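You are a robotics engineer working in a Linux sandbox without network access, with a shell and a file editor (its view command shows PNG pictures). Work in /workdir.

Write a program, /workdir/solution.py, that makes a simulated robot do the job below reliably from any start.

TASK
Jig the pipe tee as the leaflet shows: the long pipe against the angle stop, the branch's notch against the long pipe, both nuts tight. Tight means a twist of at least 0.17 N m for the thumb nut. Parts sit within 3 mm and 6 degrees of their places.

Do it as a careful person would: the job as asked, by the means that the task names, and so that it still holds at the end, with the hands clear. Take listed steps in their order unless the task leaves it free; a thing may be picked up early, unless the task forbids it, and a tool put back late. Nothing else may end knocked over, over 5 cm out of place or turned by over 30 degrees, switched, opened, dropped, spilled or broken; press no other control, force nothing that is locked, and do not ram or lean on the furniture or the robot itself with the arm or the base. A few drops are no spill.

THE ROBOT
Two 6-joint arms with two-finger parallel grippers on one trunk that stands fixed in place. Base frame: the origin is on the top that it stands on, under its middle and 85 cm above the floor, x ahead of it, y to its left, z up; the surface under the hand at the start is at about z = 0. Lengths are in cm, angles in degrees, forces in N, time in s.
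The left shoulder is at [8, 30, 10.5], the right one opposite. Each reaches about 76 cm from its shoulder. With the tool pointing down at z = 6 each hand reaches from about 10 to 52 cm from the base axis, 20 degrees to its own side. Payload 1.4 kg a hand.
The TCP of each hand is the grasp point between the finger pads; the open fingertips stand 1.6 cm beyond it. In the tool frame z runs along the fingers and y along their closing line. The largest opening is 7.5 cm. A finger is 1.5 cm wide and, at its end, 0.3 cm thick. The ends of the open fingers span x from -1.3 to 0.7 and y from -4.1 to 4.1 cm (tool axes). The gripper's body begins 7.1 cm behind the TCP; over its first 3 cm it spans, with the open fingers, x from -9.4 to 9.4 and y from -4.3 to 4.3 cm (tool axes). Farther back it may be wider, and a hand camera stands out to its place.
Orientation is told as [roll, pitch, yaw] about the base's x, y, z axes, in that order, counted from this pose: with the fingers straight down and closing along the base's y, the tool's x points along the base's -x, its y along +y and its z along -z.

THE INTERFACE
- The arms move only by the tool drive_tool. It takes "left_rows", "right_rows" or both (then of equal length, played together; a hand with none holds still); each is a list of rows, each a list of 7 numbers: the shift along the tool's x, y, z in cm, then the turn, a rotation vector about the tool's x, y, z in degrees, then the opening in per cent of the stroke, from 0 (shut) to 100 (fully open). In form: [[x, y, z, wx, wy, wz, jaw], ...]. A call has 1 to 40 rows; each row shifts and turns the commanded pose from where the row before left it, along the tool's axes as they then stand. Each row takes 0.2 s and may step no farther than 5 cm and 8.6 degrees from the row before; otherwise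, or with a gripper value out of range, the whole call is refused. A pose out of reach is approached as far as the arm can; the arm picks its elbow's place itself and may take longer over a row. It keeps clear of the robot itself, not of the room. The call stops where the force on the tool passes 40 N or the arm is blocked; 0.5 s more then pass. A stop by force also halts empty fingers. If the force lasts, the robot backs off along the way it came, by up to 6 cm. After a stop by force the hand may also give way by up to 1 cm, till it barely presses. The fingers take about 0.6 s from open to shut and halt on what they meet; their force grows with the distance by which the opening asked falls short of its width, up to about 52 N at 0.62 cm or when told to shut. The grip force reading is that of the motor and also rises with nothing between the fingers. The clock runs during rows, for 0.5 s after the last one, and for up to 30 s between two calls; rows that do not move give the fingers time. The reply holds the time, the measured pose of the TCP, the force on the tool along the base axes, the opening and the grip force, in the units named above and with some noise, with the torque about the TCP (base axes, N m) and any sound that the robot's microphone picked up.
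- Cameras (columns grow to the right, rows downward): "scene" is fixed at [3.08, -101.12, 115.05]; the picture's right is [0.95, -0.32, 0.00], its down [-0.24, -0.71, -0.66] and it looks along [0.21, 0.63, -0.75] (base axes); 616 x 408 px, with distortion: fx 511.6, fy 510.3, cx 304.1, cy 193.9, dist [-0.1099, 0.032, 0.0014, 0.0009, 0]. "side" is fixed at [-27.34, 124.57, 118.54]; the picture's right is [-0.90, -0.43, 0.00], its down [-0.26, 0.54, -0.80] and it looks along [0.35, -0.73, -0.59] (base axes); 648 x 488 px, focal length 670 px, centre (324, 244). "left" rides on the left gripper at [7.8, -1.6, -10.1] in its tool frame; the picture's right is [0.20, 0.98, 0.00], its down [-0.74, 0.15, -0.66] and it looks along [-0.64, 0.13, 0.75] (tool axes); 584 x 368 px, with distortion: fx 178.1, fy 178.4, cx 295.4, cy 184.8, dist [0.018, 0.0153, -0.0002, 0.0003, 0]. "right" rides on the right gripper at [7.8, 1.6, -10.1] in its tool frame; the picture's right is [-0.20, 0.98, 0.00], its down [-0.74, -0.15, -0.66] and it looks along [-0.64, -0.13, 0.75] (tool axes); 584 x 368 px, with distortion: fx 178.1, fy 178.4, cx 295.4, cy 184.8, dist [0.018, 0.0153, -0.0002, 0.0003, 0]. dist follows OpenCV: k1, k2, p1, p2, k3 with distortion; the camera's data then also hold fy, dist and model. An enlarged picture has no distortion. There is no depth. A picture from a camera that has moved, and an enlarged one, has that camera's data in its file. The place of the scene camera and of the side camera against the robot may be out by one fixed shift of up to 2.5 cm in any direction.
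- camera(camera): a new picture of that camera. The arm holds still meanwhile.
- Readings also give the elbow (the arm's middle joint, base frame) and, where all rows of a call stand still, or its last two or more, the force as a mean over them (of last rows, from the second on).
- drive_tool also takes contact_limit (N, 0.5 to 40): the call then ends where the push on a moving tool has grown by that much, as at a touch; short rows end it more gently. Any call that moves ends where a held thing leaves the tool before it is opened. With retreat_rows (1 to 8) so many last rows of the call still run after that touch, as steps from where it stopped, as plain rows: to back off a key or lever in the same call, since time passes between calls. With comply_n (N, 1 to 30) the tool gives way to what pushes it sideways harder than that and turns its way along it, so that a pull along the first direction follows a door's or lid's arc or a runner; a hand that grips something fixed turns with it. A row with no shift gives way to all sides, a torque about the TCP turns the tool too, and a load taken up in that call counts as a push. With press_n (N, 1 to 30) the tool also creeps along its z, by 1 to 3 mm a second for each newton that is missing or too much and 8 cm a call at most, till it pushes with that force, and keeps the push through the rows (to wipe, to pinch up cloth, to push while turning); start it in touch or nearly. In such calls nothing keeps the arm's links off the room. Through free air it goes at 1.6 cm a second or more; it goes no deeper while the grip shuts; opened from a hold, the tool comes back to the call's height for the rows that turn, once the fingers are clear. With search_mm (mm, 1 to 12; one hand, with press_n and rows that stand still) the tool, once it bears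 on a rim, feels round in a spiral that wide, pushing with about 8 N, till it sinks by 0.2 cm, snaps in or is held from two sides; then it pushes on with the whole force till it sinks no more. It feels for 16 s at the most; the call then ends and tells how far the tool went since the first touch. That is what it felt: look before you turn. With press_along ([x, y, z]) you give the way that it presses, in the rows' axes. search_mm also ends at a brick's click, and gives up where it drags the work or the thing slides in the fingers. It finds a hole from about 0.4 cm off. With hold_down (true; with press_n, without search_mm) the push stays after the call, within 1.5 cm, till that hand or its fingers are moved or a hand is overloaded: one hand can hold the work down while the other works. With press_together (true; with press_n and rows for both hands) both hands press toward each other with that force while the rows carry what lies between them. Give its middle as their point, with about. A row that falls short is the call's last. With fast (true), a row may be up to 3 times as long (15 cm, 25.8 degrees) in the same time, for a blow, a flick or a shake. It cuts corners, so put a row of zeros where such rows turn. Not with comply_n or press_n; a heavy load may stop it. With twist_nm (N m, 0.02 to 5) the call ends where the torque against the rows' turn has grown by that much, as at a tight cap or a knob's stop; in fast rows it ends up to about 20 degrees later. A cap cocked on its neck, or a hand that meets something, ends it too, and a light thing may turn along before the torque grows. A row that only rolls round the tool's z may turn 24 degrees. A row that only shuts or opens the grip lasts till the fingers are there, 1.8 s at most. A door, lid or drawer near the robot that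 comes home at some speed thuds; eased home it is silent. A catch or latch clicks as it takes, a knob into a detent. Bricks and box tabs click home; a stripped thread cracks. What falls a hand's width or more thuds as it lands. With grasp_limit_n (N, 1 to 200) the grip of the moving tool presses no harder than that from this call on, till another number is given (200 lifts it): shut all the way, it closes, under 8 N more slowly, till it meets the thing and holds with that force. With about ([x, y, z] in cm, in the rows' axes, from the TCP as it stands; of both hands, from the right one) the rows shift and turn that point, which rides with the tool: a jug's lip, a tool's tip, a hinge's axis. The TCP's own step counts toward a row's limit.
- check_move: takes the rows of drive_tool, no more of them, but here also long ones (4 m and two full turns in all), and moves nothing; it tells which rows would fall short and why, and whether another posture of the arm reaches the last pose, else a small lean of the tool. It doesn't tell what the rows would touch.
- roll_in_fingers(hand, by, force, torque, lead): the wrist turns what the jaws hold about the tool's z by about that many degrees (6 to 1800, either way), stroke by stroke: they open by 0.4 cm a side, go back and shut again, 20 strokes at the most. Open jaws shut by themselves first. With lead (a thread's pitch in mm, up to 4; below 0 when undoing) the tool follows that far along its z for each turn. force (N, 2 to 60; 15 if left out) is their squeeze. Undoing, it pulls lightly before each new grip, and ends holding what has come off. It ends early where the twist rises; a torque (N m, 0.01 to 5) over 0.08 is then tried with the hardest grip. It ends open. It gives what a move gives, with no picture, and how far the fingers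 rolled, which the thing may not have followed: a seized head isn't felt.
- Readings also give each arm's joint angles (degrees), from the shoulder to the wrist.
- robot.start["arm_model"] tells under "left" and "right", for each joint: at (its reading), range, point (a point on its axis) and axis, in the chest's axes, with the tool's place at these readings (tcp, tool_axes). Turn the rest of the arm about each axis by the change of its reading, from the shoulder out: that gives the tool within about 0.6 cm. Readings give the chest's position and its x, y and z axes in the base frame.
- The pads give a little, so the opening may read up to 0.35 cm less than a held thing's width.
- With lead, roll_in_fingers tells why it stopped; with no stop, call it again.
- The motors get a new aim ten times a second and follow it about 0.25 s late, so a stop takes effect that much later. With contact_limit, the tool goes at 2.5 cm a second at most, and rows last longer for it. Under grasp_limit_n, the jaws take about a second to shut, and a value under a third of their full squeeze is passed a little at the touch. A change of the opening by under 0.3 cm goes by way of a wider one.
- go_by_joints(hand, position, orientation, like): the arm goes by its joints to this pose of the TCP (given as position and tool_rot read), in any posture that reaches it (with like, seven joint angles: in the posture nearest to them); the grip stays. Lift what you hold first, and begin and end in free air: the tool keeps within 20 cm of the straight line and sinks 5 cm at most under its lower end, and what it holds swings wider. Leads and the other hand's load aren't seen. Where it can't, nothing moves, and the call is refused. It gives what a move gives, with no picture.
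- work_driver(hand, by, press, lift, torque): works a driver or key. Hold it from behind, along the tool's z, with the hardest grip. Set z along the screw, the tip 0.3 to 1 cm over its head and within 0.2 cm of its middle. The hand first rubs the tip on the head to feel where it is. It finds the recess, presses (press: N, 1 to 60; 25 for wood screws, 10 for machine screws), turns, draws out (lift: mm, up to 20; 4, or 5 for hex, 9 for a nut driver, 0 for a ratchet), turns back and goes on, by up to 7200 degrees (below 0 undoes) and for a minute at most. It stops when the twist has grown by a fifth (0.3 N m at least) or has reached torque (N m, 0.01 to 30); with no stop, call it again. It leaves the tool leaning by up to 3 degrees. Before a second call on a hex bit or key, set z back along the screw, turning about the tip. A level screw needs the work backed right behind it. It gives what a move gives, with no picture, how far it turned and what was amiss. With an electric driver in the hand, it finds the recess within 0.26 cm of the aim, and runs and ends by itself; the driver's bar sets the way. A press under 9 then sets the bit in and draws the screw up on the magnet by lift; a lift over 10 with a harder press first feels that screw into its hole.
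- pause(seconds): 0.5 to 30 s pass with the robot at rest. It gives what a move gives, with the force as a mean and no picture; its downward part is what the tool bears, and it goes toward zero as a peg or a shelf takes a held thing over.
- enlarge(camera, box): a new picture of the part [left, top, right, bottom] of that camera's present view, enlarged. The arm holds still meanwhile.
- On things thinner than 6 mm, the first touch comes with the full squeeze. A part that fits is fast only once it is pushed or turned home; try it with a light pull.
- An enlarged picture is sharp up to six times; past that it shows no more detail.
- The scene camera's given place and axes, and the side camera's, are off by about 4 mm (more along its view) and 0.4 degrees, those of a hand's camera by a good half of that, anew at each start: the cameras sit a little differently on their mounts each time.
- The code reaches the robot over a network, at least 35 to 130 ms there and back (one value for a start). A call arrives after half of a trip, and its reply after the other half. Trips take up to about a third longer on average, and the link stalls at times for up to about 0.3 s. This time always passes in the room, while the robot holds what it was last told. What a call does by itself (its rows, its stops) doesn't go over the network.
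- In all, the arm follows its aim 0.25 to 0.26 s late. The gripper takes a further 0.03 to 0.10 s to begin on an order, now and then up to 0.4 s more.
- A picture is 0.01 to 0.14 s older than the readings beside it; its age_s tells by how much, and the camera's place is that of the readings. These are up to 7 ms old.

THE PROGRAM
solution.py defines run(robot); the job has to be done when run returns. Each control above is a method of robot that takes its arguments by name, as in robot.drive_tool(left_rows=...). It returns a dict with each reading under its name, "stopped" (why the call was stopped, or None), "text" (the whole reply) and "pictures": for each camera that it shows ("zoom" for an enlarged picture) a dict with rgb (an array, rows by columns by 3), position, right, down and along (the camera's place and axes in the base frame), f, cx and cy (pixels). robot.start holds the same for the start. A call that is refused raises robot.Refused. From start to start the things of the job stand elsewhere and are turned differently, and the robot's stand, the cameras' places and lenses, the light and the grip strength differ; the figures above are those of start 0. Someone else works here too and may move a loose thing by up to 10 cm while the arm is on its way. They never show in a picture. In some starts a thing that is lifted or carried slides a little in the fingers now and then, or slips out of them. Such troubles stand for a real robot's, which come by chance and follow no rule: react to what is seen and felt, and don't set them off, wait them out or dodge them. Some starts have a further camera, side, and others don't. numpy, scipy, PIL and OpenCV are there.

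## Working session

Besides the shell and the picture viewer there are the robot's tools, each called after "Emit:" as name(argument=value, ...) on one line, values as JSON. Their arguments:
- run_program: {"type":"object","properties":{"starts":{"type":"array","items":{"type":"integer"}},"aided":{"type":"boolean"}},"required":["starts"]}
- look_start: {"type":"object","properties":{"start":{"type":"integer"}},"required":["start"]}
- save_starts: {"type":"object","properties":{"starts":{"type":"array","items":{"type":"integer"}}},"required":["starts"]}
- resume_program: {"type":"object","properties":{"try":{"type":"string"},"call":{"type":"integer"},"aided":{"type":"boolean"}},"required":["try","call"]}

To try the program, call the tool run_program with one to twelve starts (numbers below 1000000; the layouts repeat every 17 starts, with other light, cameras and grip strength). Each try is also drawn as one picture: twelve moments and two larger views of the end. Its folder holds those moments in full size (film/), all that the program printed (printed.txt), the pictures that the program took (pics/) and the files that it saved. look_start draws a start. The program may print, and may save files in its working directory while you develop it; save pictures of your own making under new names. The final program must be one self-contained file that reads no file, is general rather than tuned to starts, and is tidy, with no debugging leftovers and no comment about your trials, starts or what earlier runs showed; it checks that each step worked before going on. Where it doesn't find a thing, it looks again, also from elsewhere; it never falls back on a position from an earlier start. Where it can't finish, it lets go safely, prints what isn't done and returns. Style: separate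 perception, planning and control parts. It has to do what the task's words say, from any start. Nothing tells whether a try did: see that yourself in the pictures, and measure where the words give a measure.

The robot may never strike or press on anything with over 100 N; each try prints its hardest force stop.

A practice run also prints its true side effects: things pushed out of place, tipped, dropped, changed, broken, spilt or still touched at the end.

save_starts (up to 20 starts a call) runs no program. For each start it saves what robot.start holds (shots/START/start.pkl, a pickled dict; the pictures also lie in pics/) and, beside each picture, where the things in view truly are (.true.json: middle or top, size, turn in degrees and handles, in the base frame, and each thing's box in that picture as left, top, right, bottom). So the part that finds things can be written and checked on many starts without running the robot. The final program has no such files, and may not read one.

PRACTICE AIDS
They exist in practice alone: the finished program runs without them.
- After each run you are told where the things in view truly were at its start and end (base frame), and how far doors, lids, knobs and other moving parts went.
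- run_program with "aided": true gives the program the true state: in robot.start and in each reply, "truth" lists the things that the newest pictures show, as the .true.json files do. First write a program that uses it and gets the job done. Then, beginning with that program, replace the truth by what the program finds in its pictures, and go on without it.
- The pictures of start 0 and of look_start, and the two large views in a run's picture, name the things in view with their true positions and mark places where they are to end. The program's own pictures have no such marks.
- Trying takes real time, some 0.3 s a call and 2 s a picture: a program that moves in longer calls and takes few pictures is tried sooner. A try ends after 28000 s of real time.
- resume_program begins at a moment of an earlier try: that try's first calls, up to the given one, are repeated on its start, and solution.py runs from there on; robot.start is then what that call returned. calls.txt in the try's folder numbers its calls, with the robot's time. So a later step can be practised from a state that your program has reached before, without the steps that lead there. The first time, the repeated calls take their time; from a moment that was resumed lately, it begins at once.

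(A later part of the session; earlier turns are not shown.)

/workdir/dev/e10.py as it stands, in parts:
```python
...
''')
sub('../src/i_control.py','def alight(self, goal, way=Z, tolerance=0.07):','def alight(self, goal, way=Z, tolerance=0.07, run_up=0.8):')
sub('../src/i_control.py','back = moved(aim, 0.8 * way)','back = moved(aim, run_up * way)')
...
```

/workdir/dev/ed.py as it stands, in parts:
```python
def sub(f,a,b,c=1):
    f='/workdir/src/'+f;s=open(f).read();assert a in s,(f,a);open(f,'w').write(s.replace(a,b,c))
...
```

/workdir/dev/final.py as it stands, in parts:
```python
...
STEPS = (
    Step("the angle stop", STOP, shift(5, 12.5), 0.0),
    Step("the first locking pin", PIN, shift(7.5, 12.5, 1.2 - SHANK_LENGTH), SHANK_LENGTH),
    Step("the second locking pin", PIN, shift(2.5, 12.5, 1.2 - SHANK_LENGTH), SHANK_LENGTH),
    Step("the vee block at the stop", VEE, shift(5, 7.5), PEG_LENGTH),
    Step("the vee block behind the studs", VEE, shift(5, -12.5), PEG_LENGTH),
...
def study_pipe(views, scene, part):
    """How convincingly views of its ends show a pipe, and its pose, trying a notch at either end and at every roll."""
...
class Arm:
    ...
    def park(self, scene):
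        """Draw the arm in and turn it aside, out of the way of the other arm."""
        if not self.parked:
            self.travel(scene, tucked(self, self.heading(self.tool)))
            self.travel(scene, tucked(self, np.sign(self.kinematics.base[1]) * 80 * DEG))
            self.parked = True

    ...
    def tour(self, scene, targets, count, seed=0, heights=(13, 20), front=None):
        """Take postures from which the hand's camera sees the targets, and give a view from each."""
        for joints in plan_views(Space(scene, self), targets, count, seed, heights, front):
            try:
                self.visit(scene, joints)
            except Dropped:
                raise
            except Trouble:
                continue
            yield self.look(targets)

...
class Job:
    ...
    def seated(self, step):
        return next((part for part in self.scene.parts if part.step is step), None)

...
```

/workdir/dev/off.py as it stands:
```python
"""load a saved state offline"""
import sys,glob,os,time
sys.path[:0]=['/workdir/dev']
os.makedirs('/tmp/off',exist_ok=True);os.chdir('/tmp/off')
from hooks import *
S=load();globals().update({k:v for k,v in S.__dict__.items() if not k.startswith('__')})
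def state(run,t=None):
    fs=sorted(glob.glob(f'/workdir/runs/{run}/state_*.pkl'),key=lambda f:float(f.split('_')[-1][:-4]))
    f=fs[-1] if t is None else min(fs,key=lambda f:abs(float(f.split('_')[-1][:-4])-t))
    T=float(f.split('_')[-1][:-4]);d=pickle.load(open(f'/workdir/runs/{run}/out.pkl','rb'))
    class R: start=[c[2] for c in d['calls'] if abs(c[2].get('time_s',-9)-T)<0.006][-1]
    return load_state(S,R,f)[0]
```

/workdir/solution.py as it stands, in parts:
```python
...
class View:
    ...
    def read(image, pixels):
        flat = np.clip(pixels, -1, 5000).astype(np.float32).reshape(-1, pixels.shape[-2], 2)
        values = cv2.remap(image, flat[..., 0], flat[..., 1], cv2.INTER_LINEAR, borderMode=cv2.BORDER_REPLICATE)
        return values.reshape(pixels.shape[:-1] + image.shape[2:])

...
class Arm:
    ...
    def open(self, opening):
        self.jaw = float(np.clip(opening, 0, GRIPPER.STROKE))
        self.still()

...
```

```bash
cd /workdir/dev; cat > e13.py <<'E'
from ed import *
sub('i_control','''        """Take postures from which the hand's camera sees the targets, and give a view from each."""
''','''        """Take postures from which the hand's camera sees the targets, and give a view from each."""
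        self.partner.park(scene)
''')
E
cat ed.py; python e13.py; python build.py; grep -n "^def study_pipe" -A40 final.py; sed -n 2575,2662p final.py
```

```text
def sub(f,a,b,c=1):
    f='/workdir/src/'+f;s=open(f).read();assert a in s,(f,a);open(f,'w').write(s.replace(a,b,c))
def between(f,a,b,new):
    f='/workdir/src/'+f;s=open(f).read();i=s.index(a);j=s.index(b,i+1) if b else len(s);open(f,'w').write(s[:i]+new+s[j:])
2847 lines
1476:def study_pipe(views, scene, part):
1477-    """How convincingly views of its ends show a pipe, and its pose, trying a notch at either end and at every roll."""
1478-    kind, hiders = part.kind, nearby(scene.slabs() + scene.uprights(part), part.middle, 22)
1479-    pose = scene.settled(part)
1480-    prior = prior_information((0.6, 0.6, 0.15, 0.7, 0.7, 4))
1481-    prior += prior_information((99, 99, 99, 999, 999, 0.01), pose)
1482-    free = np.kron([[0, 0], [0, 1]], np.outer(pose[:3, 2], pose[:3, 2]))
1483-    prior = (np.eye(6) - free) @ prior @ (np.eye(6) - free) + free / (15 * DEG) ** 2 + kind.stiffness(pose)
1484-    starts = [pose @ shift(z=along) @ turn for turn in kind.lookalikes for along in (-1.2, -0.6, 0, 0.6, 1.2)]
1485-    fits = [fit_shape(views, kind.shape, start, kind.colour, prior, (0.7, 0.4, 0.2, 0.1), hiders=hiders)
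1486-            for start in starts]
1487-    best = max(fits, key=lambda fit: fit.support)
1488-    if kind is BRANCH:
1489-        best.pose = best_roll(views, best.pose, hiders)
1490-    return best.support, best.pose
1491-
1492-
1493-# ============================================================================
1494-# Planning
1495-# ============================================================================
1496-
1497-def aimed(base, positions, tilt, roll=0.0, lean=0.0):
1498-    """Tool poses that face away from an arm's base: tilted outward, leant sideways, rolled (degrees)."""
1499-    positions = np.asarray(positions, float)
1500-    heading = np.arctan2(positions[..., 1] - base[1], positions[..., 0] - base[0])
1501-    turn = rotations(Z, heading) @ rotations(Y, -tilt * DEG) @ rotations(X, lean * DEG) @ rotations(Z, roll * DEG)
1502-    return frame(turn @ TOOL_DOWN, positions)
1503-
1504-
1505-def stepped(start, goal, stride, degrees=7.0):
1506-    """Tool poses on the straight way to a goal, one for each row of a move."""
1507-    twist = difference(goal, start)
1508-    count = int(np.ceil(max(norm(twist[:3]) / stride, norm(twist[3:]) / (degrees * DEG), 1e-3)))
1509-    return [nudge(start, twist * (i + 1) / count) for i in range(count)]
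1510-
1511-
1512-class Space:
1513-    """The room that one arm has to move in."""
1514-
1515-    ROOMY = 2.0              # more clearance than this makes no difference
1516-    UNKNOWN_HEIGHT = 7.5     # loose things that have not been seen are taken to be lower than this
                        return True
                seen.append(plate)
        raise Trouble("the fixture plate is not to be seen")

    def plate_views(self, arm, count, seed):
        """Go and see the plate from several sides; gives the views that show it."""
        targets = apply(self.scene.plate, lattice(np.linspace(-11, 11, 4), np.linspace(-16, 16, 6), [0]))
        views = [arm.sight_plate(self.scene, view) for view in arm.tour(self.scene, targets, count, seed, (15, 20))]
        return [view for view in views if view]

    def calibrate(self, arm):
        """Learn an arm's errors from pictures of the plate, anew if too few of them agree; gives these."""
        for seed in (0, 3):
            arm.calibration, arm.calibrated, views = Calibration(arm.kinematics), False, []
            for turn in range(3):
                views += self.plate_views(arm, 6 - len(views), seed + turn) if len(views) < 6 else []
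            if len(views) >= 4:
                arm.calibrated = True
                return views
        return []

    def survey(self, centre, count, reach=16.0, seed=0):
        """Views of the table around a point, by the arm that is nearest."""
        arm = min(self.workers, key=lambda arm: norm(arm.calibration.base - centre))
        steps = np.linspace(-reach, reach, 7)
        return list(arm.tour(self.scene, centre * [1, 1, 0] + lattice(steps, steps, [2.5]), count, seed))

    def missing(self, kind):
        return sum(step.kind is kind for step in STEPS) - sum(part.kind is kind for part in self.scene.parts)

    def detect(self, views, low, high, fallen=False):
        """Add the missing parts that the views show within the bounds; gives the places of doubtful ones."""
        kinds = [kind for kind in KINDS if self.missing(kind)]
        hull = Hull(views, low, high, {kind.colour for kind in kinds}, self.scene.slabs())
        doubtful = []
        for kind in kinds:
            parts, places = find_parts(views, hull, kind, self.missing(kind), self.scene, fallen)
            self.scene.parts += parts
            doubtful += sorted(places, key=lambda item: -item[0])[:self.missing(kind)]
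        return [place for _, place in doubtful]

    def search(self, places, seed=0):
        """Look around these places, then all over the work area and beyond it, until no part is missing.
        Wherever something doubtful shows, take a closer look."""
        corners = np.concatenate([slab.corners for slab in self.scene.slabs()])
        low, high = corners.min(0), corners.max(0)
        start = places[0] if places else self.scene.plate[:3, 3]
        patches = lattice([low[0] + 1, high[0] - 4, high[0] + 14], np.linspace(low[1], high[1], 5), [0])
        patches = sorted(patches, key=lambda patch: norm(patch - start) + 30 * (patch[0] > high[0]))
        seen = []
        for centre in list(places) + patches:
            for reach in (12.0, 4.0):
                if not any(map(self.missing, KINDS)):
                    return
                views = self.survey(centre, 4, reach, seed + len(seen))
                doubtful = self.detect(views, centre - reach - 9, centre + reach + 9, True) if views else []
                doubtful = [place for place in doubtful if all(norm(place - other) > 3 for other in seen)]
                if not doubtful:
                    break
                centre = doubtful[0]
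                seen += [centre] * (reach > 4)

    def take_stock(self):
        """Calibrate the arms that can work at the plate, and find the boards and the parts."""
        scene, views = self.scene, []
        for arm in self.arms[::-1] if self.arms[0].parked else self.arms:
            if norm(arm.kinematics.base - scene.plate[:3, 3]) < 62:
                close = self.calibrate(arm)
                if close:
                    scene.plate = orient_plate(close, scene.plate) if not views else scene.plate
                    views += close + [self.look_out(arm, heading) for heading in (-50, 0, 50)]
        if not self.workers:
            raise Trouble("the fixture plate is not seen clearly enough")
        middle = scene.plate[:3, 3]
        scene.boards = find_boards(views, middle - (30, 60, 0), middle + (30, 60, 0))
        for board in sorted(scene.boards, key=lambda board: board[1, 3]):
            views += self.survey(board[:3, 3], 4)
        corners = np.concatenate([slab.corners for slab in scene.slabs()])
        low, high = corners.min(0) - 12, corners.max(0) + 12
        scene.boards = find_boards(views, low, high)
        self.search(self.detect(views, low, high))
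        return True

    def seated(self, step):
        return next((part for part in self.scene.parts if part.step is step), None)

    def nearest_worker(self, part):
        return min(self.workers, key=lambda arm: norm(arm.calibration.base - part.middle))Traceback (most recent call last):
  File "/workdir/dev/e13.py", line 2, in <module>
    sub('i_control','''        """Take postures from which the hand's camera sees the targets, and give a view from each."""
    ~~~^^^^^^^^^^^^^^^^^^^^^^^^^^^^^^^^^^^^^^^^^^^^^^^^^^^^^^^^^^^^^^^^^^^^^^^^^^^^^^^^^^^^^^^^^^^^^^^^^^^^^^^^^^^^^^^^^^^^^
    ''','''        """Take postures from which the hand's camera sees the targets, and give a view from each."""
    ^^^^^^^^^^^^^^^^^^^^^^^^^^^^^^^^^^^^^^^^^^^^^^^^^^^^^^^^^^^^^^^^^^^^^^^^^^^^^^^^^^^^^^^^^^^^^^^^^^^^^^^^^^^^
            self.partner.park(scene)
            ^^^^^^^^^^^^^^^^^^^^^^^^
    ''')
    ^^^^
  File "/workdir/dev/ed.py", line 2, in sub
    f='/workdir/src/'+f;s=open(f).read();assert a in s,(f,a);open(f,'w').write(s.replace(a,b,c))
                          ~~~~^^^
FileNotFoundError: [Errno 2] No such file or directory: '/workdir/src/i_control'
```

```bash
cd /workdir/dev; sed -i "s/sub('i_control'/sub('i_control.py'/" e13.py; python e13.py; python build.py; cat > t11.py <<'E'
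from off import *
job=state('035_start120');scene=job.scene
br=job.seated(STEPS[7])
try: print(study_pipe([],scene,br))
except Exception as e:
    import traceback;traceback.print_exc()
E
timeout 200 python t11.py; grep -n "study()" -B12 -A6 final.py | sed -n 1,120p
```

```text
2848 lines
(0.0, array([[-0.01,  0.02,  1.  , 30.52],
       [ 0.34, -0.94,  0.02,  4.94],
       [ 0.94,  0.34, -0.  ,  6.58],
       [ 0.  ,  0.  ,  0.  ,  1.  ]]))
2171-            for view in arm.tour(self.scene, end + lattice(*[(-2.2, 2.2)] * 3), count, 0, (10, 19), lean * outward + Z):
2172-                if on_plate:
2173-                    arm.sight_plate(self.scene, arm.look(apply(self.scene.plate, PLATE.points)))
2174-                views.append(view.placed(arm.camera))
2175-        merit, pose = study_pipe(views, self.scene, part)
2176-        if merit < self.kind.convincing:
2177-            raise Lost(part)
2178-        part.pose = pose
2179-
2180-    def inspect(self):
2181-        """Go and look whether a part that has been seated is still there."""
2182-        if self.kind.is_pipe:
2183:            return self.study()
2184-        for _ in self.arm.tour(self.scene, self.kind.region(self.part.pose, 0.0), 1):
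2185-            self.locate(True)
2186-
2187-    def regard(self, with_plate):
2188-        """Look how the part sits in the fingers, and where the plate is from there; gives the view."""
2189-        arm = self.arm
--
2392-            goal = moved(stance.pose, -slide)
2393-            view = self.hover(goal, step.entry + 0.7)
2394-            if self.kind is PIN:
2395-                self.pin(goal, step.entry, view)
2396-            elif self.kind is NUT:
2397-                self.perch(goal, step.entry)
2398-            else:
2399-                self.insert(goal, step.entry)
2400-            if slide.any():
2401-                self.slide(stance.pose, unit(slide))
2402-        self.release(stance.opening)
2403-        if self.kind.is_pipe:
2404:            self.study()
2405-        elif stance.use == "seat":
2406-            part.pose = stance.pose
2407-            self.locate(True, SEATED)
2408-        else:
2409-            self.locate(True)
2410-        if stance.use == "seat":
--
2685-        """Make one carry towards a step; tells whether the step is done."""
2686-        if self.seated(step):
2687-            return True
2688-        holder = next((arm for arm in self.arms if arm.held), None)
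2689-        if holder and holder.held.kind is not step.kind:
2690-            self.let_go(holder)
2691-            return False
2692-        parts = [holder.held] if holder else self.candidates(step.kind)
2693-        if not parts:
2694-            self.search([], setbacks)
2695-            raise Trouble(f"no {step.kind.name} was in sight")
2696-        if step.kind.is_pipe and not holder:
2697:            Handling(self.nearest_worker(parts[0]), self.scene, parts[0]).study()
2698-        for part in parts:
2699-            if not holder and step.fits(self.scene.plate, part.pose):
2700-                part.pose, part.step = self.scene.plate @ step.seat, step
2701-                return True
2702-        cost, stances, part = np.inf, [], None
2703-        for candidate in parts:
```

```bash
cd /workdir; python dev/build.py /workdir/solution.py; cp solution.py versions/v2.py; python -c "import ast;ast.parse(open('solution.py').read())"; python -m pyflakes solution.py 2>/dev/null | head; echo "undone=job.work();log('UNDONE',undone);job.withdraw()" > dev/x.py
```

```text
2848 lines
```

Emit:
run_program(starts=[130,131,132,133,134,135,136,137,138,139,140])

```text
start 130: the program ran to its end; ended at 1396 s after 690 calls; force stops 0; side effects: none; picture: runs/036_start130/film.png
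truly, at the start (base frame, cm): vee block middle [37.2, 29.1, 3.0], turned -82.0 degrees; vee block middle [31.3, 28.2, 3.0], turned -82.0 degrees; vee block middle [25.3, 27.4, 3.0], turned -82.0 degrees; angle stop middle [19.0, 26.4, 4.4], turned -82.0 degrees; locking pin middle [22.7, 11.5, 2.8], turned 23.0 degrees; locking pin middle [32.8, 17.9, 3.2], turned -82.0 degrees; long pipe middle [33.3, -34.7, 3.3], turned -89.0 degrees; notched branch pipe middle [39.3, -44.2, 3.3], turned -89.0 degrees; bridge clamp middle [39.4, -27.4, 1.0], turned 21.0 degrees; thumb nut middle [27.8, 20.2, 2.9], turned -34.0 degrees; thumb nut middle [22.0, 20.2, 2.9], turned 87.0 degrees; pipe board middle [33.4, -39.8, 1.2], turned -89.0 degrees; tooling board middle [29.4, 23.4, 1.1], turned -82.0 degrees; hollow metal block middle [59.2, -20.9, 5.6], turned -90.0 degrees; fixture plate middle [32.5, -9.0, 5.3], turned -90.0 degrees; steel base plate middle [59.4, -20.8, 0.4], turned -90.0 degrees
truly, at the end (base frame, cm): vee block middle [30.0, -9.0, 3.9], turned 89.0 degrees; vee block middle [37.5, -21.5, 3.9], turned 0.0 degrees; vee block middle [37.5, -1.5, 3.9], turned 0.0 degrees; angle stop middle [37.5, 3.2, 5.3], turned 0.0 degrees; locking pin middle [40.0, 3.5, 4.4], turned 113.0 degrees; locking pin middle [35.0, 3.5, 4.4], turned 101.0 degrees; long pipe middle [37.5, -11.2, 6.6], turned 0.0 degrees; notched branch pipe middle [30.6, -9.0, 6.6], turned -91.0 degrees; bridge clamp middle [37.5, -16.4, 8.2], turned 0.0 degrees; thumb nut middle [35.0, -16.5, 10.1], turned -78.0 degrees; thumb nut middle [40.0, -16.5, 10.0], turned 179.0 degrees; axis far button middle [3.5, 61.2, 6.0], slid to -0.0 (shut 0.0, open 0.4); axis home button middle [3.5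, 66.2, 6.0], slid to -0.0 (shut 0.0, open 0.4); pipe board middle [33.4, -39.8, 1.2], turned -89.0 degrees; steel test strip middle [28.0, -64.0, 0.3], turned -87.0 degrees; tooling board middle [29.4, 23.4, 1.1], turned -82.0 degrees
truly, parts that move: axis carriage slides from 0 (shut) to 1300 (open) mm: 0 at the start, 0 to 0 on the way, 0 at the end; emergency stop knob slides from 0 (shut) to 7 (open) mm: 0 at the start, 0 to 0 on the way, 0 at the end; axis far button slides from 0 (shut) to 4 (open) mm: -0 at the start, -0 to -0 on the way, -0 at the end; axis home button slides from 0 (shut) to 4 (open) mm: -0 at the start, -0 to -0 on the way, -0 at the end
The tee is jigged and both nuts are tight.

start 131: the program ran to its end; ended at 1391 s after 707 calls; force stops 0; side effects: none; picture: runs/036_start131/film.png
truly, at the start (base frame, cm): vee block middle [36.0, 26.5, 3.0], turned -94.0 degrees; vee block middle [30.0, 26.9, 3.0], turned -94.0 degrees; vee block middle [20.9, 10.1, 2.1], turned 158.0 degrees; angle stop middle [18.6, 25.9, 4.4], turned 77.0 degrees; locking pin middle [36.3, 9.5, 2.8], turned -87.0 degrees; locking pin middle [25.8, 11.3, 2.8], turned 76.0 degrees; long pipe middle [30.3, -34.7, 3.3], turned -106.0 degrees; notched branch pipe middle [33.4, -45.4, 3.3], turned -106.0 degrees; bridge clamp middle [32.8, -26.5, 1.1], turned -17.0 degrees; thumb nut middle [25.3, 17.5, 2.9], turned 13.0 degrees; thumb nut middle [18.0, 18.7, 2.9], turned 89.0 degrees; tooling board middle [27.2, 22.6, 1.1], turned -94.0 degrees; pipe board middle [28.9, -39.6, 1.2], turned -106.0 degrees; hollow metal block middle [59.2, -20.9, 5.6], turned -90.0 degrees; fixture plate middle [32.5, -9.0, 5.3], turned -90.0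 degrees; steel base plate middle [59.4, -20.8, 0.4], turned -90.0 degrees
truly, at the end (base frame, cm): vee block middle [37.5, -21.5, 3.9], turned 0.0 degrees; vee block middle [30.0, -9.0, 3.9], turned 89.0 degrees; vee block middle [37.5, -1.5, 3.9], turned 180.0 degrees; angle stop middle [37.5, 3.1, 5.3], turned 0.0 degrees; locking pin middle [40.0, 3.5, 4.4], turned -88.0 degrees; locking pin middle [35.0, 3.5, 4.4], turned 90.0 degrees; long pipe middle [37.5, -11.2, 6.6], turned 0.0 degrees; notched branch pipe middle [30.7, -9.0, 6.6], turned -91.0 degrees; bridge clamp middle [37.5, -16.4, 8.2], turned 180.0 degrees; thumb nut middle [35.0, -16.5, 10.1], turned 108.0 degrees; thumb nut middle [40.0, -16.5, 10.0], turned -84.0 degrees; emergency stop knob middle [9.0, 53.4, 8.2], slid to 0.0 (shut 0.0, open 0.7); axis far button middle [3.5, 61.2, 6.0], slid to -0.0 (shut 0.0, open 0.4); axis home button middle [3.5, 66.2, 6.0], slid to -0.0 (shut 0.0, open 0.4); pipe board middle [28.9, -39.6, 1.2], turned -106.0 degrees; steel test strip middle [28.0, -64.0, 0.3], turned -87.0 degrees
truly, parts that move: axis carriage slides from 0 (shut) to 1300 (open) mm: 0 at the start, 0 to 0 on the way, 0 at the end; emergency stop knob slides from 0 (shut) to 7 (open) mm: 0 at the start, 0 to 0 on the way, 0 at the end; axis far button slides from 0 (shut) to 4 (open) mm: -0 at the start, -0 to -0 on the way, -0 at the end; axis home button slides from 0 (shut) to 4 (open) mm: -0 at the start, -0 to -0 on the way, -0 at the end
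The tee is jigged and both nuts are tight.

start 132: the program ran to its end; ended at 1339 s after 648 calls; force stops 0; side effects: none; picture: runs/036_start132/film.png
truly, at the start (base frame, cm): vee block middle [34.2, 43.6, 2.1], turned 4.0 degrees; vee block middle [35.0, 36.0, 3.0], turned -90.0 degrees; vee block middle [29.0, 36.0, 3.0], turned -90.0 degrees; angle stop middle [22.6, 36.0, 4.4], turned -90.0 degrees; locking pin middle [32.7, 20.5, 2.8], turned 154.0 degrees; locking pin middle [28.3, 18.5, 2.8], turned -94.0 degrees; long pipe middle [33.0, -24.0, 3.3], turned -89.0 degrees; notched branch pipe middle [39.2, -33.3, 3.3], turned -89.0 degrees; bridge clamp middle [23.8, -41.6, 1.0], turned -160.0 degrees; thumb nut middle [33.2, 28.9, 2.9], turned -127.0 degrees; thumb nut middle [28.0, 26.9, 2.9], turned 115.0 degrees; pipe board middle [33.2, -29.0, 1.2], turned -89.0 degrees; tooling board middle [32.5, 31.5, 1.1], turned -90.0 degrees; gas nozzle middle [51.3, -52.8, 2.7], turned -30.0 degrees; hollow metal block middle [59.2, -10.9, 5.6], turned -90.0 degrees; steel test strip middle [28.0, -54.0, 0.3], turned -87.0 degrees
truly, at the end (base frame, cm): vee block middle [30.0, 1.0, 3.9], turned -90.0 degrees; vee block middle [37.5, 8.5, 3.9], turned 180.0 degrees; vee block middle [37.5, -11.5, 3.9], turned 180.0 degrees; angle stop middle [37.5, 13.2, 5.3], turned 0.0 degrees; locking pin middle [35.0, 13.5, 4.4], turned 14.0 degrees; locking pin middle [40.0, 13.5, 4.4], turned 117.0 degrees; long pipe middle [37.5, -1.2, 6.5], turned 0.0 degrees; notched branch pipe middle [30.7, 1.0, 6.6], turned -90.0 degrees; bridge clamp middle [37.5, -6.4, 8.2], turned 180.0 degrees; thumb nut middle [40.0, -6.5, 10.0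], turned -3.0 degrees; thumb nut middle [35.0, -6.5, 10.1], turned 56.0 degrees; emergency stop knob middle [9.0, 63.4, 8.2], slid to 0.0 (shut 0.0, open 0.7); axis far button middle [3.5, 71.2, 6.0], slid to -0.0 (shut 0.0, open 0.4); steel test strip middle [28.0, -54.0, 0.3], turned -87.0 degrees; axis home button middle [3.5, 76.2, 6.0], slid to -0.0 (shut 0.0, open 0.4); tooling board middle [32.5, 31.5, 1.1], turned -90.0 degrees
truly, parts that move: emergency stop knob slides from 0 (shut) to 7 (open) mm: 0 at the start, 0 to 0 on the way, 0 at the end; axis far button slides from 0 (shut) to 4 (open) mm: -0 at the start, -0 to -0 on the way, -0 at the end; axis home button slides from 0 (shut) to 4 (open) mm: -0 at the start, -0 to -0 on the way, -0 at the end
The tee is jigged and both nuts are tight.

start 133: the program ran to its end; ended at 1342 s after 692 calls; force stops 0; side effects: none; picture: runs/036_start133/film.png
truly, at the start (base frame, cm): vee block middle [41.0, 41.0, 3.0], turned -90.0 degrees; vee block middle [35.0, 41.0, 3.0], turned -90.0 degrees; vee block middle [29.0, 41.0, 3.0], turned -90.0 degrees; angle stop middle [22.6, 41.0, 4.4], turned -90.0 degrees; locking pin middle [34.6, 24.2, 2.8], turned -68.0 degrees; locking pin middle [18.4, 30.6, 2.8], turned -57.0 degrees; long pipe middle [29.2, -19.0, 3.3], turned -90.0 degrees; notched branch pipe middle [35.1, -28.5, 3.3], turned -90.0 degrees; bridge clamp middle [30.9, -35.2, 1.0], turned 180.0 degrees; thumb nut middle [27.3, 28.9, 2.9], turned -41.0 degrees; thumb nut middle [23.0, 30.5, 2.9], turned -90.0 degrees; tooling board middle [32.5, 36.5, 1.1], turned -90.0 degrees; pipe board middle [29.2, -24.1, 1.2], turned -90.0 degrees; gas nozzle middle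 [51.3, -47.8, 2.7], turned -30.0 degrees; steel test strip middle [28.0, -49.0, 0.3], turned -87.0 degrees; fixture plate middle [32.5, 6.0, 5.3], turned -90.0 degrees
truly, at the end (base frame, cm): vee block middle [30.0, 6.0, 3.9], turned 90.0 degrees; vee block middle [37.5, 13.5, 3.9], turned 180.0 degrees; vee block middle [37.5, -6.5, 3.9], turned 180.0 degrees; angle stop middle [37.5, 18.2, 5.3], turned 0.0 degrees; locking pin middle [40.0, 18.5, 4.4], turned 9.0 degrees; locking pin middle [35.0, 18.5, 4.4], turned 79.0 degrees; long pipe middle [37.5, 3.8, 6.5], turned 0.0 degrees; notched branch pipe middle [30.6, 6.0, 6.6], turned -90.0 degrees; bridge clamp middle [37.5, -1.4, 8.2], turned 180.0 degrees; thumb nut middle [35.0, -1.5, 10.1], turned 39.0 degrees; thumb nut middle [40.0, -1.5, 10.0], turned 53.0 degrees; emergency stop knob middle [9.0, 68.4, 8.2], slid to 0.0 (shut 0.0, open 0.7); steel test strip middle [28.0, -49.0, 0.3], turned -87.0 degrees; steel test strip middle [27.5, -65.0, 0.3], turned -95.0 degrees; axis far button middle [3.5, 76.2, 6.0], slid to -0.0 (shut 0.0, open 0.4); tooling board middle [32.5, 36.5, 1.1], turned -90.0 degrees
truly, parts that move: emergency stop knob slides from 0 (shut) to 7 (open) mm: 0 at the start, 0 to 0 on the way, 0 at the end; axis far button slides from 0 (shut) to 4 (open) mm: -0 at the start, -0 to -0 on the way, -0 at the end
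The tee is jigged and both nuts are tight.

start 134: the program ran to its end; ended at 1496 s after 748 calls; force stops 0; side effects: none; picture: runs/036_start134/film.png
truly, at the start (base frame, cm): vee block middle [36.3, 28.7, 3.0], turned -89.0 degrees; vee block middle [30.3, 28.6, 3.0], turned -89.0 degrees; vee block middle [24.3, 28.5, 3.0], turned -89.0 degrees; angle stop middle [17.9, 28.4, 4.4], turned -89.0 degrees; locking pin middle [33.5, 9.0, 2.8], turned -164.0 degrees; locking pin middle [26.1, 9.7, 2.8], turned 14.0 degrees; long pipe middle [33.6, -34.7, 3.3], turned -91.0 degrees; notched branch pipe middle [39.3, -44.3, 3.3], turned -91.0 degrees; bridge clamp middle [22.1, -51.7, 1.3], turned -143.0 degrees; thumb nut middle [24.0, 21.1, 2.9], turned -118.0 degrees; thumb nut middle [17.9, 21.5, 2.9], turned 57.0 degrees; pipe board middle [33.5, -39.8, 1.2], turned -91.0 degrees; tooling board middle [27.8, 24.1, 1.1], turned -89.0 degrees; hollow metal block middle [59.2, -20.9, 5.6], turned -90.0 degrees; fixture plate middle [32.5, -9.0, 5.3], turned -90.0 degrees; steel base plate middle [59.4, -20.8, 0.4], turned -90.0 degrees
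truly, at the end (base frame, cm): vee block middle [37.5, -21.5, 3.9], turned 0.0 degrees; vee block middle [37.5, -1.5, 3.9], turned 180.0 degrees; vee block middle [30.0, -9.0, 3.9], turned -90.0 degrees; angle stop middle [37.5, 3.2, 5.3], turned 0.0 degrees; locking pin middle [40.0, 3.5, 4.4], turned -134.0 degrees; locking pin middle [35.0, 3.5, 4.4], turned -123.0 degrees; long pipe middle [37.5, -11.2, 6.5], turned 0.0 degrees; notched branch pipe middle [30.7, -9.0, 6.6], turned -90.0 degrees; bridge clamp middle [37.5, -16.4, 8.2], turned 0.0 degrees; thumb nut middle [35.0, -16.5, 10.1], turned -164.0 degrees; thumb nut middle [40.0, -16.5, 10.0], turned -82.0 degrees; emergency stop knob middle [9.0, 53.4, 8.2], slid to 0.0 (shut 0.0, open 0.7); axis far button middle [3.5, 61.2, 6.0], slid to -0.0 (shut 0.0, open 0.4); axis home button middle [3.5, 66.2, 6.0], slid to -0.0 (shut 0.0, open 0.4); pipe board middle [33.5, -39.8, 1.2], turned -91.0 degrees; steel test strip middle [28.0, -64.0, 0.3], turned -87.0 degrees
truly, parts that move: axis carriage slides from 0 (shut) to 1300 (open) mm: 0 at the start, 0 to 0 on the way, 0 at the end; emergency stop knob slides from 0 (shut) to 7 (open) mm: 0 at the start, 0 to 0 on the way, 0 at the end; axis far button slides from 0 (shut) to 4 (open) mm: -0 at the start, -0 to -0 on the way, -0 at the end; axis home button slides from 0 (shut) to 4 (open) mm: -0 at the start, -0 to -0 on the way, -0 at the end
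While setting the vee block behind the studs: the vee block has slipped out of the fingers.
The tee is jigged and both nuts are tight.

start 135: the program ran to its end; ended at 1247 s after 620 calls; force stops 0; side effects: none; picture: runs/036_start135/film.png
truly, at the start (base frame, cm): vee block middle [31.1, 83.9, 2.1], turned 168.0 degrees; vee block middle [35.0, 76.0, 3.0], turned -90.0 degrees; vee block middle [29.0, 76.0, 3.0], turned -90.0 degrees; angle stop middle [22.6, 76.0, 4.4], turned -90.0 degrees; locking pin middle [25.4, 60.1, 2.8], turned 84.0 degrees; locking pin middle [35.0, 65.5, 3.2], turned -90.0 degrees; long pipe middle [23.3, 16.3, 3.3], turned -76.0 degrees; notched branch pipe middle [31.2, 8.4, 3.3], turned -76.0 degrees; bridge clamp middle [11.6, 2.6, 1.0], turned 98.0 degrees; thumb nut middle [29.0, 65.5, 2.9], turned -90.0 degrees; thumb nut middle [23.0, 65.5, 2.9], turned -90.0 degrees; welding torch middle [54.9, -33.3, 2.7], turned -30.0 degrees; torch trigger middle [43.9, -43.5, 5.3], slid to -0.0 (shut 0.0, open 0.3); fixture plate middle [32.5, 41.0, 5.3], turned -90.0 degrees; steel test strip middle [27.5, -30.0, 0.3], turned -95.0 degrees; hollow metal block middle [59.2, 29.1, 5.6], turned -90.0 degrees
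truly, at the end (base frame, cm): vee block middle [30.0, 41.0, 3.9], turned -90.0 degrees; vee block middle [37.5, 48.5, 3.9], turned 180.0 degrees; vee block middle [37.5, 28.5, 3.9], turned 180.0 degrees; angle stop middle [37.5, 53.2, 5.3], turned 0.0 degrees; locking pin middle [40.0, 53.5, 4.4], turned -7.0 degrees; locking pin middle [35.0, 53.5, 4.4], turned -34.0 degrees; long pipe middle [37.5, 38.8, 6.5], turned 0.0 degrees; notched branch pipe middle [30.7, 41.0, 6.6], turned -90.0 degrees; bridge clamp middle [37.5, 33.6, 8.2], turned 180.0 degrees; thumb nut middle [35.0, 33.5, 10.1], turned -60.0 degrees; thumb nut middle [40.0, 33.5, 10.0], turned -36.0 degrees; fixture plate middle [32.5, 41.0, 5.3], turned -90.0 degrees; steel test strip middle [27.5, -30.0, 0.3], turned -95.0 degrees; torch trigger middle [43.9, -43.5, 5.3], slid to -0.0 (shut 0.0, open 0.3); tooling board middle [32.5, 71.5, 1.1], turned -90.0 degrees; steel test strip middle [28.0, -14.0, 0.3], turned -87.0 degrees
truly, parts that move: torch trigger slides from 0 (shut) to 3 (open) mm: -0 at the start, -0 to -0 on the way, -0 at the end; emergency stop knob slides from 0 (shut) to 7 (open) mm: 0 at the start, 0 to 0 on the way, 0 at the end; axis carriage slides from 0 (shut) to 1300 (open) mm: 0 at the start, 0 to 0 on the way, 0 at the end
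While setting the vee block behind the studs: the vee block has slipped out of the fingers.
While setting the bridge clamp: the bridge clamp seems to be out of reach.
While setting the bridge clamp: the bridge clamp had to be pushed to a better place.
The tee is jigged and both nuts are tight.

start 136: the program ran to its end; ended at 1415 s after 738 calls; force stops 0; side effects: none; picture: runs/036_start136/film.png
truly, at the start (base frame, cm): vee block middle [41.0, 26.0, 3.0], turned -90.0 degrees; vee block middle [41.5, 33.7, 2.1], turned -176.0 degrees; vee block middle [29.0, 26.0, 3.0], turned -90.0 degrees; angle stop middle [22.6, 26.0, 4.4], turned -90.0 degrees; locking pin middle [38.7, 9.2, 2.8], turned -23.0 degrees; locking pin middle [19.1, 8.2, 2.8], turned -180.0 degrees; long pipe middle [33.4, -38.0, 3.3], turned -98.0 degrees; notched branch pipe middle [37.9, -48.2, 3.3], turned -98.0 degrees; bridge clamp middle [19.9, -47.8, 2.6], turned -66.0 degrees; thumb nut middle [26.1, 18.5, 2.9], turned -171.0 degrees; thumb nut middle [21.3, 18.8, 2.9], turned -147.0 degrees; tooling board middle [32.5, 21.5, 1.1], turned -90.0 degrees; pipe board middle [32.7, -43.0, 1.2], turned -98.0 degrees; hollow metal block middle [59.2, -20.9, 5.6], turned -90.0 degrees; fixture plate middle [32.5, -9.0, 5.3], turned -90.0 degrees; steel base plate middle [59.4, -20.8, 0.4], turned -90.0 degrees
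truly, at the end (base frame, cm): vee block middle [37.5, -21.5, 3.9], turned 0.0 degrees; vee block middle [30.0, -9.0, 3.9], turned 90.0 degrees; vee block middle [37.5, -1.5, 3.9], turned 0.0 degrees; angle stop middle [37.5, 3.2, 5.3], turned 0.0 degrees; locking pin middle [40.0, 3.5, 4.4], turned -8.0 degrees; locking pin middle [35.0, 3.5, 4.4], turned -1.0 degrees; long pipe middle [37.5, -11.2, 6.6], turned 0.0 degrees; notched branch pipe middle [30.6, -9.0, 6.6], turned -90.0 degrees; bridge clamp middle [37.6, -16.4, 8.2], turned 0.0 degrees; thumb nut middle [35.0, -16.5, 10.1], turned 166.0 degrees; thumb nut middle [40.0, -16.5, 10.0], turned -75.0 degrees; axis far button middle [3.5, 61.2, 6.0], slid to -0.0 (shut 0.0, open 0.4); axis home button middle [3.5, 66.2, 6.0], slid to -0.0 (shut 0.0, open 0.4); pipe board middle [32.7, -43.0, 1.2], turned -98.0 degrees; steel test strip middle [28.0, -64.0, 0.3], turned -87.0 degrees; tooling board middle [32.5, 21.5, 1.1], turned -90.0 degrees
truly, parts that move: axis carriage slides from 0 (shut) to 1300 (open) mm: 0 at the start, 0 to 0 on the way, 0 at the end; emergency stop knob slides from 0 (shut) to 7 (open) mm: 0 at the start, 0 to 0 on the way, 0 at the end; axis far button slides from 0 (shut) to 4 (open) mm: -0 at the start, -0 to -0 on the way, -0 at the end; axis home button slides from 0 (shut) to 4 (open) mm: -0 at the start, -0 to -0 on the way, -0 at the end
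While setting the bridge clamp: the bridge clamp has slipped out of the fingers.
While setting the bridge clamp: the bridge clamp is not where it was.
The tee is jigged and both nuts are tight.

start 137: the program ran to its end; ended at 5151 s after 2040 calls; force stops 0; side effects: none; picture: runs/036_start137/film.png
truly, at the start (base frame, cm): vee block middle [39.6, 47.2, 3.0], turned -79.0 degrees; vee block middle [33.7, 46.0, 3.0], turned -79.0 degrees; vee block middle [27.8, 44.9, 3.0], turned -79.0 degrees; angle stop middle [21.8, 45.2, 4.4], turned 104.0 degrees; locking pin middle [19.3, 24.2, 2.8], turned -166.0 degrees; locking pin middle [36.4, 24.0, 2.8], turned 154.0 degrees; long pipe middle [28.2, -19.9, 3.3], turned -78.0 degrees; notched branch pipe middle [36.0, -28.0, 3.3], turned -78.0 degrees; bridge clamp middle [31.4, -36.1, 1.0], turned 8.0 degrees; thumb nut middle [31.6, 36.9, 2.9], turned -150.0 degrees; thumb nut middle [23.9, 33.4, 2.9], turned -79.0 degrees; emergency stop knob middle [9.0, 68.4, 8.2], slid to 0.0 (shut 0.0, open 0.7); pipe board middle [29.3, -24.9, 1.2], turned -78.0 degrees; gas nozzle middle [51.3, -47.8, 2.7], turned -30.0 degrees; tooling board middle [32.1, 41.1, 1.1], turned -79.0 degrees; steel test strip middle [28.0, -49.0, 0.3], turned -87.0 degrees
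truly, at the end (base frame, cm): vee block middle [30.0, 6.0, 3.9], turned 90.0 degrees; vee block middle [37.5, -6.5, 3.9], turned 180.0 degrees; vee block middle [37.5, 13.5, 3.9], turned -180.0 degrees; angle stop middle [37.5, 18.2, 5.3], turned 0.0 degrees; locking pin middle [35.0, 18.5, 4.4], turned -104.0 degrees; locking pin middle [40.0, 18.5, 4.4], turned -69.0 degrees; long pipe middle [37.5, 3.8, 6.6], turned 0.0 degrees; notched branch pipe middle [36.0, -28.0, 3.3], turned -78.0 degrees; bridge clamp middle [31.4, -36.1, 1.0], turned 8.0 degrees; thumb nut middle [31.6, 36.9, 2.9], turned -150.0 degrees; thumb nut middle [23.9, 33.4, 2.9], turned -79.0 degrees; emergency stop knob middle [9.0, 68.4, 8.2], slid to 0.0 (shut 0.0, open 0.7); steel test strip middle [28.0, -49.0, 0.3], turned -87.0 degrees; tooling board middle [32.1, 41.1, 1.1], turned -79.0 degrees; steel test strip middle [27.5, -65.0, 0.3], turned -95.0 degrees; pipe board middle [29.3, -24.9, 1.2], turned -78.0 degrees
truly, parts that move: emergency stop knob slides from 0 (shut) to 7 (open) mm: 0 at the start, 0 to 0 on the way, 0 at the end; axis far button slides from 0 (shut) to 4 (open) mm: -0 at the start, -0 to -0 on the way, -0 at the end; axis carriage slides from 0 (shut) to 1300 (open) mm: 0 at the start, 0 to 0 on the way, 0 at the end
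While setting the branch: the branch pipe is not where it was.
While setting the branch: the branch pipe is not where it was.
While setting the branch: no branch pipe was in sight.
While setting the branch: the branch pipe is not where it was.
While setting the branch: the branch pipe is not where it was.
While setting the branch: the branch pipe is not where it was.
While setting the branch: the branch pipe is not where it was.
While setting the branch: the branch pipe is not where it was.
While setting the branch: no branch pipe was in sight.
While setting the branch: the branch pipe is not where it was.
While setting the branch: the branch pipe is not where it was.
While setting the branch: the branch pipe is not where it was.
While setting the branch: the branch pipe seems to be out of reach.
While setting the branch: no branch pipe was in sight.
While setting the branch: no branch pipe was in sight.
Giving up. Not done: setting the branch, checking the joint after setting the branch, setting the bridge clamp, setting the first thumb nut, checking the joint after setting the first thumb nut, setting the second thumb nut, checking the joint after setting the second thumb nut, tightening the second nut, tightening the first nut, checking the joint at the end.

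start 138: the program ran to its end; ended at 1367 s after 679 calls; force stops 0; side effects: none; picture: runs/036_start138/film.png
truly, at the start (base frame, cm): vee block middle [39.6, 34.2, 3.0], turned -90.0 degrees; vee block middle [33.6, 34.2, 3.0], turned -90.0 degrees; vee block middle [27.6, 34.3, 3.0], turned -90.0 degrees; angle stop middle [21.2, 34.3, 4.4], turned -90.0 degrees; locking pin middle [35.3, 40.7, 2.8], turned 10.0 degrees; locking pin middle [24.0, 42.8, 2.8], turned 177.0 degrees; long pipe middle [27.2, -25.0, 3.3], turned -80.0 degrees; notched branch pipe middle [34.6, -33.4, 3.3], turned -80.0 degrees; bridge clamp middle [32.3, -41.5, 1.8], turned -39.0 degrees; thumb nut middle [36.9, 25.7, 2.9], turned 166.0 degrees; thumb nut middle [20.2, 21.1, 2.9], turned -73.0 degrees; tooling board middle [31.1, 29.7, 1.1], turned -90.0 degrees; pipe board middle [28.1, -30.0, 1.2], turned -80.0 degrees; gas nozzle middle [51.3, -52.8, 2.7], turned -30.0 degrees; hollow metal block middle [59.2, -10.9, 5.6], turned -90.0 degrees; steel test strip middle [28.0, -54.0, 0.3], turned -87.0 degrees
truly, at the end (base frame, cm): vee block middle [30.0, 1.0, 3.9], turned 90.0 degrees; vee block middle [37.5, 8.5, 3.9], turned 180.0 degrees; vee block middle [37.5, -11.5, 3.9], turned 180.0 degrees; angle stop middle [37.6, 13.2, 5.3], turned 0.0 degrees; locking pin middle [40.0, 13.5, 4.4], turned 115.0 degrees; locking pin middle [35.0, 13.5, 4.4], turned -34.0 degrees; long pipe middle [37.5, -1.2, 6.5], turned 0.0 degrees; notched branch pipe middle [30.7, 1.0, 6.6], turned -90.0 degrees; bridge clamp middle [37.5, -6.4, 8.2], turned 0.0 degrees; thumb nut middle [40.0, -6.5, 10.0], turned 1.0 degrees; thumb nut middle [35.0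, -6.5, 10.1], turned -145.0 degrees; emergency stop knob middle [9.0, 63.4, 8.2], slid to 0.0 (shut 0.0, open 0.7); steel test strip middle [28.0, -54.0, 0.3], turned -87.0 degrees; axis far button middle [3.5, 71.2, 6.0], slid to -0.0 (shut 0.0, open 0.4); tooling board middle [31.1, 29.7, 1.1], turned -90.0 degrees; pipe board middle [28.1, -30.0, 1.2], turned -80.0 degrees
truly, parts that move: emergency stop knob slides from 0 (shut) to 7 (open) mm: 0 at the start, 0 to 0 on the way, 0 at the end; axis far button slides from 0 (shut) to 4 (open) mm: -0 at the start, -0 to -0 on the way, -0 at the end
The tee is jigged and both nuts are tight.

start 139: the program ran to its end; ended at 1378 s after 665 calls; force stops 0; side effects: none; picture: runs/036_start139/film.png
truly, at the start (base frame, cm): vee block middle [38.3, 22.7, 3.0], turned -107.0 degrees; vee block middle [32.5, 24.5, 3.0], turned -107.0 degrees; vee block middle [26.8, 26.2, 3.0], turned -107.0 degrees; angle stop middle [20.6, 28.0, 4.4], turned -107.0 degrees; locking pin middle [35.2, 12.7, 3.2], turned -107.0 degrees; locking pin middle [29.5, 14.4, 3.2], turned -107.0 degrees; long pipe middle [32.0, -37.3, 3.3], turned -97.0 degrees; notched branch pipe middle [36.7, -47.4, 3.3], turned -97.0 degrees; bridge clamp middle [19.3, -47.7, 2.6], turned -77.0 degrees; thumb nut middle [23.9, 13.9, 2.9], turned 66.0 degrees; thumb nut middle [17.5, 21.4, 2.9], turned 20.0 degrees; tooling board middle [28.8, 20.9, 1.1], turned -107.0 degrees; pipe board middle [31.4, -42.3, 1.2], turned -97.0 degrees; hollow metal block middle [59.2, -20.9, 5.6], turned -90.0 degrees; fixture plate middle [32.5, -9.0, 5.3], turned -90.0 degrees; steel base plate middle [59.4, -20.8, 0.4], turned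 -90.0 degrees
truly, at the end (base frame, cm): vee block middle [37.5, -1.5, 3.9], turned 180.0 degrees; vee block middle [37.5, -21.5, 3.9], turned 180.0 degrees; vee block middle [30.0, -9.0, 3.9], turned 90.0 degrees; angle stop middle [37.5, 3.2, 5.3], turned 0.0 degrees; locking pin middle [40.0, 3.5, 4.4], turned -77.0 degrees; locking pin middle [35.0, 3.5, 4.4], turned -105.0 degrees; long pipe middle [37.5, -11.2, 6.5], turned 0.0 degrees; notched branch pipe middle [30.7, -9.0, 6.6], turned -90.0 degrees; bridge clamp middle [37.5, -16.4, 8.2], turned 0.0 degrees; thumb nut middle [35.0, -16.5, 10.1], turned 151.0 degrees; thumb nut middle [40.0, -16.5, 10.0], turned -69.0 degrees; emergency stop knob middle [9.0, 53.4, 8.2], slid to 0.0 (shut 0.0, open 0.7); axis far button middle [3.5, 61.2, 6.0], slid to -0.0 (shut 0.0, open 0.4); axis home button middle [3.5, 66.2, 6.0], slid to -0.0 (shut 0.0, open 0.4); pipe board middle [31.4, -42.4, 1.2], turned -97.0 degrees; steel test strip middle [28.0, -64.0, 0.3], turned -87.0 degrees
truly, parts that move: axis carriage slides from 0 (shut) to 1300 (open) mm: 0 at the start, 0 to 0 on the way, 0 at the end; emergency stop knob slides from 0 (shut) to 7 (open) mm: 0 at the start, 0 to 0 on the way, 0 at the end; axis far button slides from 0 (shut) to 4 (open) mm: -0 at the start, -0 to -0 on the way, -0 at the end; axis home button slides from 0 (shut) to 4 (open) mm: -0 at the start, -0 to -0 on the way, -0 at the end
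The tee is jigged and both nuts are tight.

start 140: the program ran to its end; ended at 1497 s after 759 calls; force stops 0; side effects: none; picture: runs/036_start140/film.png
truly, at the start (base frame, cm): vee block middle [38.3, 27.8, 3.0], turned -99.0 degrees; vee block middle [30.9, 9.6, 2.1], turned 8.0 degrees; vee block middle [26.5, 29.7, 3.0], turned -99.0 degrees; angle stop middle [20.2, 30.7, 4.4], turned -99.0 degrees; locking pin middle [39.2, 10.3, 2.8], turned -164.0 degrees; locking pin middle [19.3, 0.6, 2.8], turned -29.0 degrees; long pipe middle [31.7, -38.3, 3.3], turned -93.0 degrees; notched branch pipe middle [37.1, -48.1, 3.3], turned -93.0 degrees; bridge clamp middle [18.0, -46.8, 1.8], turned -32.0 degrees; thumb nut middle [32.1, 22.0, 2.9], turned 156.0 degrees; thumb nut middle [18.2, 22.4, 2.9], turned 135.0 degrees; tooling board middle [29.2, 24.7, 1.1], turned -99.0 degrees; pipe board middle [31.4, -43.4, 1.2], turned -93.0 degrees; hollow metal block middle [59.2, -20.9, 5.6], turned -90.0 degrees; fixture plate middle [32.5, -9.0, 5.3], turned -90.0 degrees; steel base plate middle [59.4, -20.8, 0.4], turned -90.0 degrees
truly, at the end (base frame, cm): vee block middle [37.5, -21.5, 3.9], turned 0.0 degrees; vee block middle [37.5, -1.5, 3.9], turned 0.0 degrees; vee block middle [30.0, -9.0, 3.9], turned 90.0 degrees; angle stop middle [37.5, 3.2, 5.3], turned 0.0 degrees; locking pin middle [35.0, 3.6, 4.4], turned -146.0 degrees; locking pin middle [40.0, 3.6, 4.4], turned 34.0 degrees; long pipe middle [37.5, -11.1, 6.5], turned 0.0 degrees; notched branch pipe middle [30.6, -9.0, 6.6], turned -90.0 degrees; bridge clamp middle [37.5, -16.4, 8.2], turned 0.0 degrees; thumb nut middle [35.0, -16.5, 10.1],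 turned -83.0 degrees; thumb nut middle [40.0, -16.5, 10.0], turned -134.0 degrees; emergency stop knob middle [9.0, 53.4, 8.2], slid to 0.0 (shut 0.0, open 0.7); axis far button middle [3.5, 61.2, 6.0], slid to -0.0 (shut 0.0, open 0.4); axis home button middle [3.5, 66.2, 6.0], slid to -0.0 (shut 0.0, open 0.4); pipe board middle [31.4, -43.4, 1.2], turned -93.0 degrees; steel test strip middle [28.0, -64.0, 0.3], turned -87.0 degrees
truly, parts that move: axis carriage slides from 0 (shut) to 1300 (open) mm: 0 at the start, 0 to 0 on the way, 0 at the end; emergency stop knob slides from 0 (shut) to 7 (open) mm: 0 at the start, 0 to 0 on the way, 0 at the end; axis far button slides from 0 (shut) to 4 (open) mm: -0 at the start, -0 to -0 on the way, -0 at the end; axis home button slides from 0 (shut) to 4 (open) mm: -0 at the start, -0 to -0 on the way, -0 at the end
While setting the first thumb nut: the thumb nut does not go home.
The tee is jigged and both nuts are tight.
```

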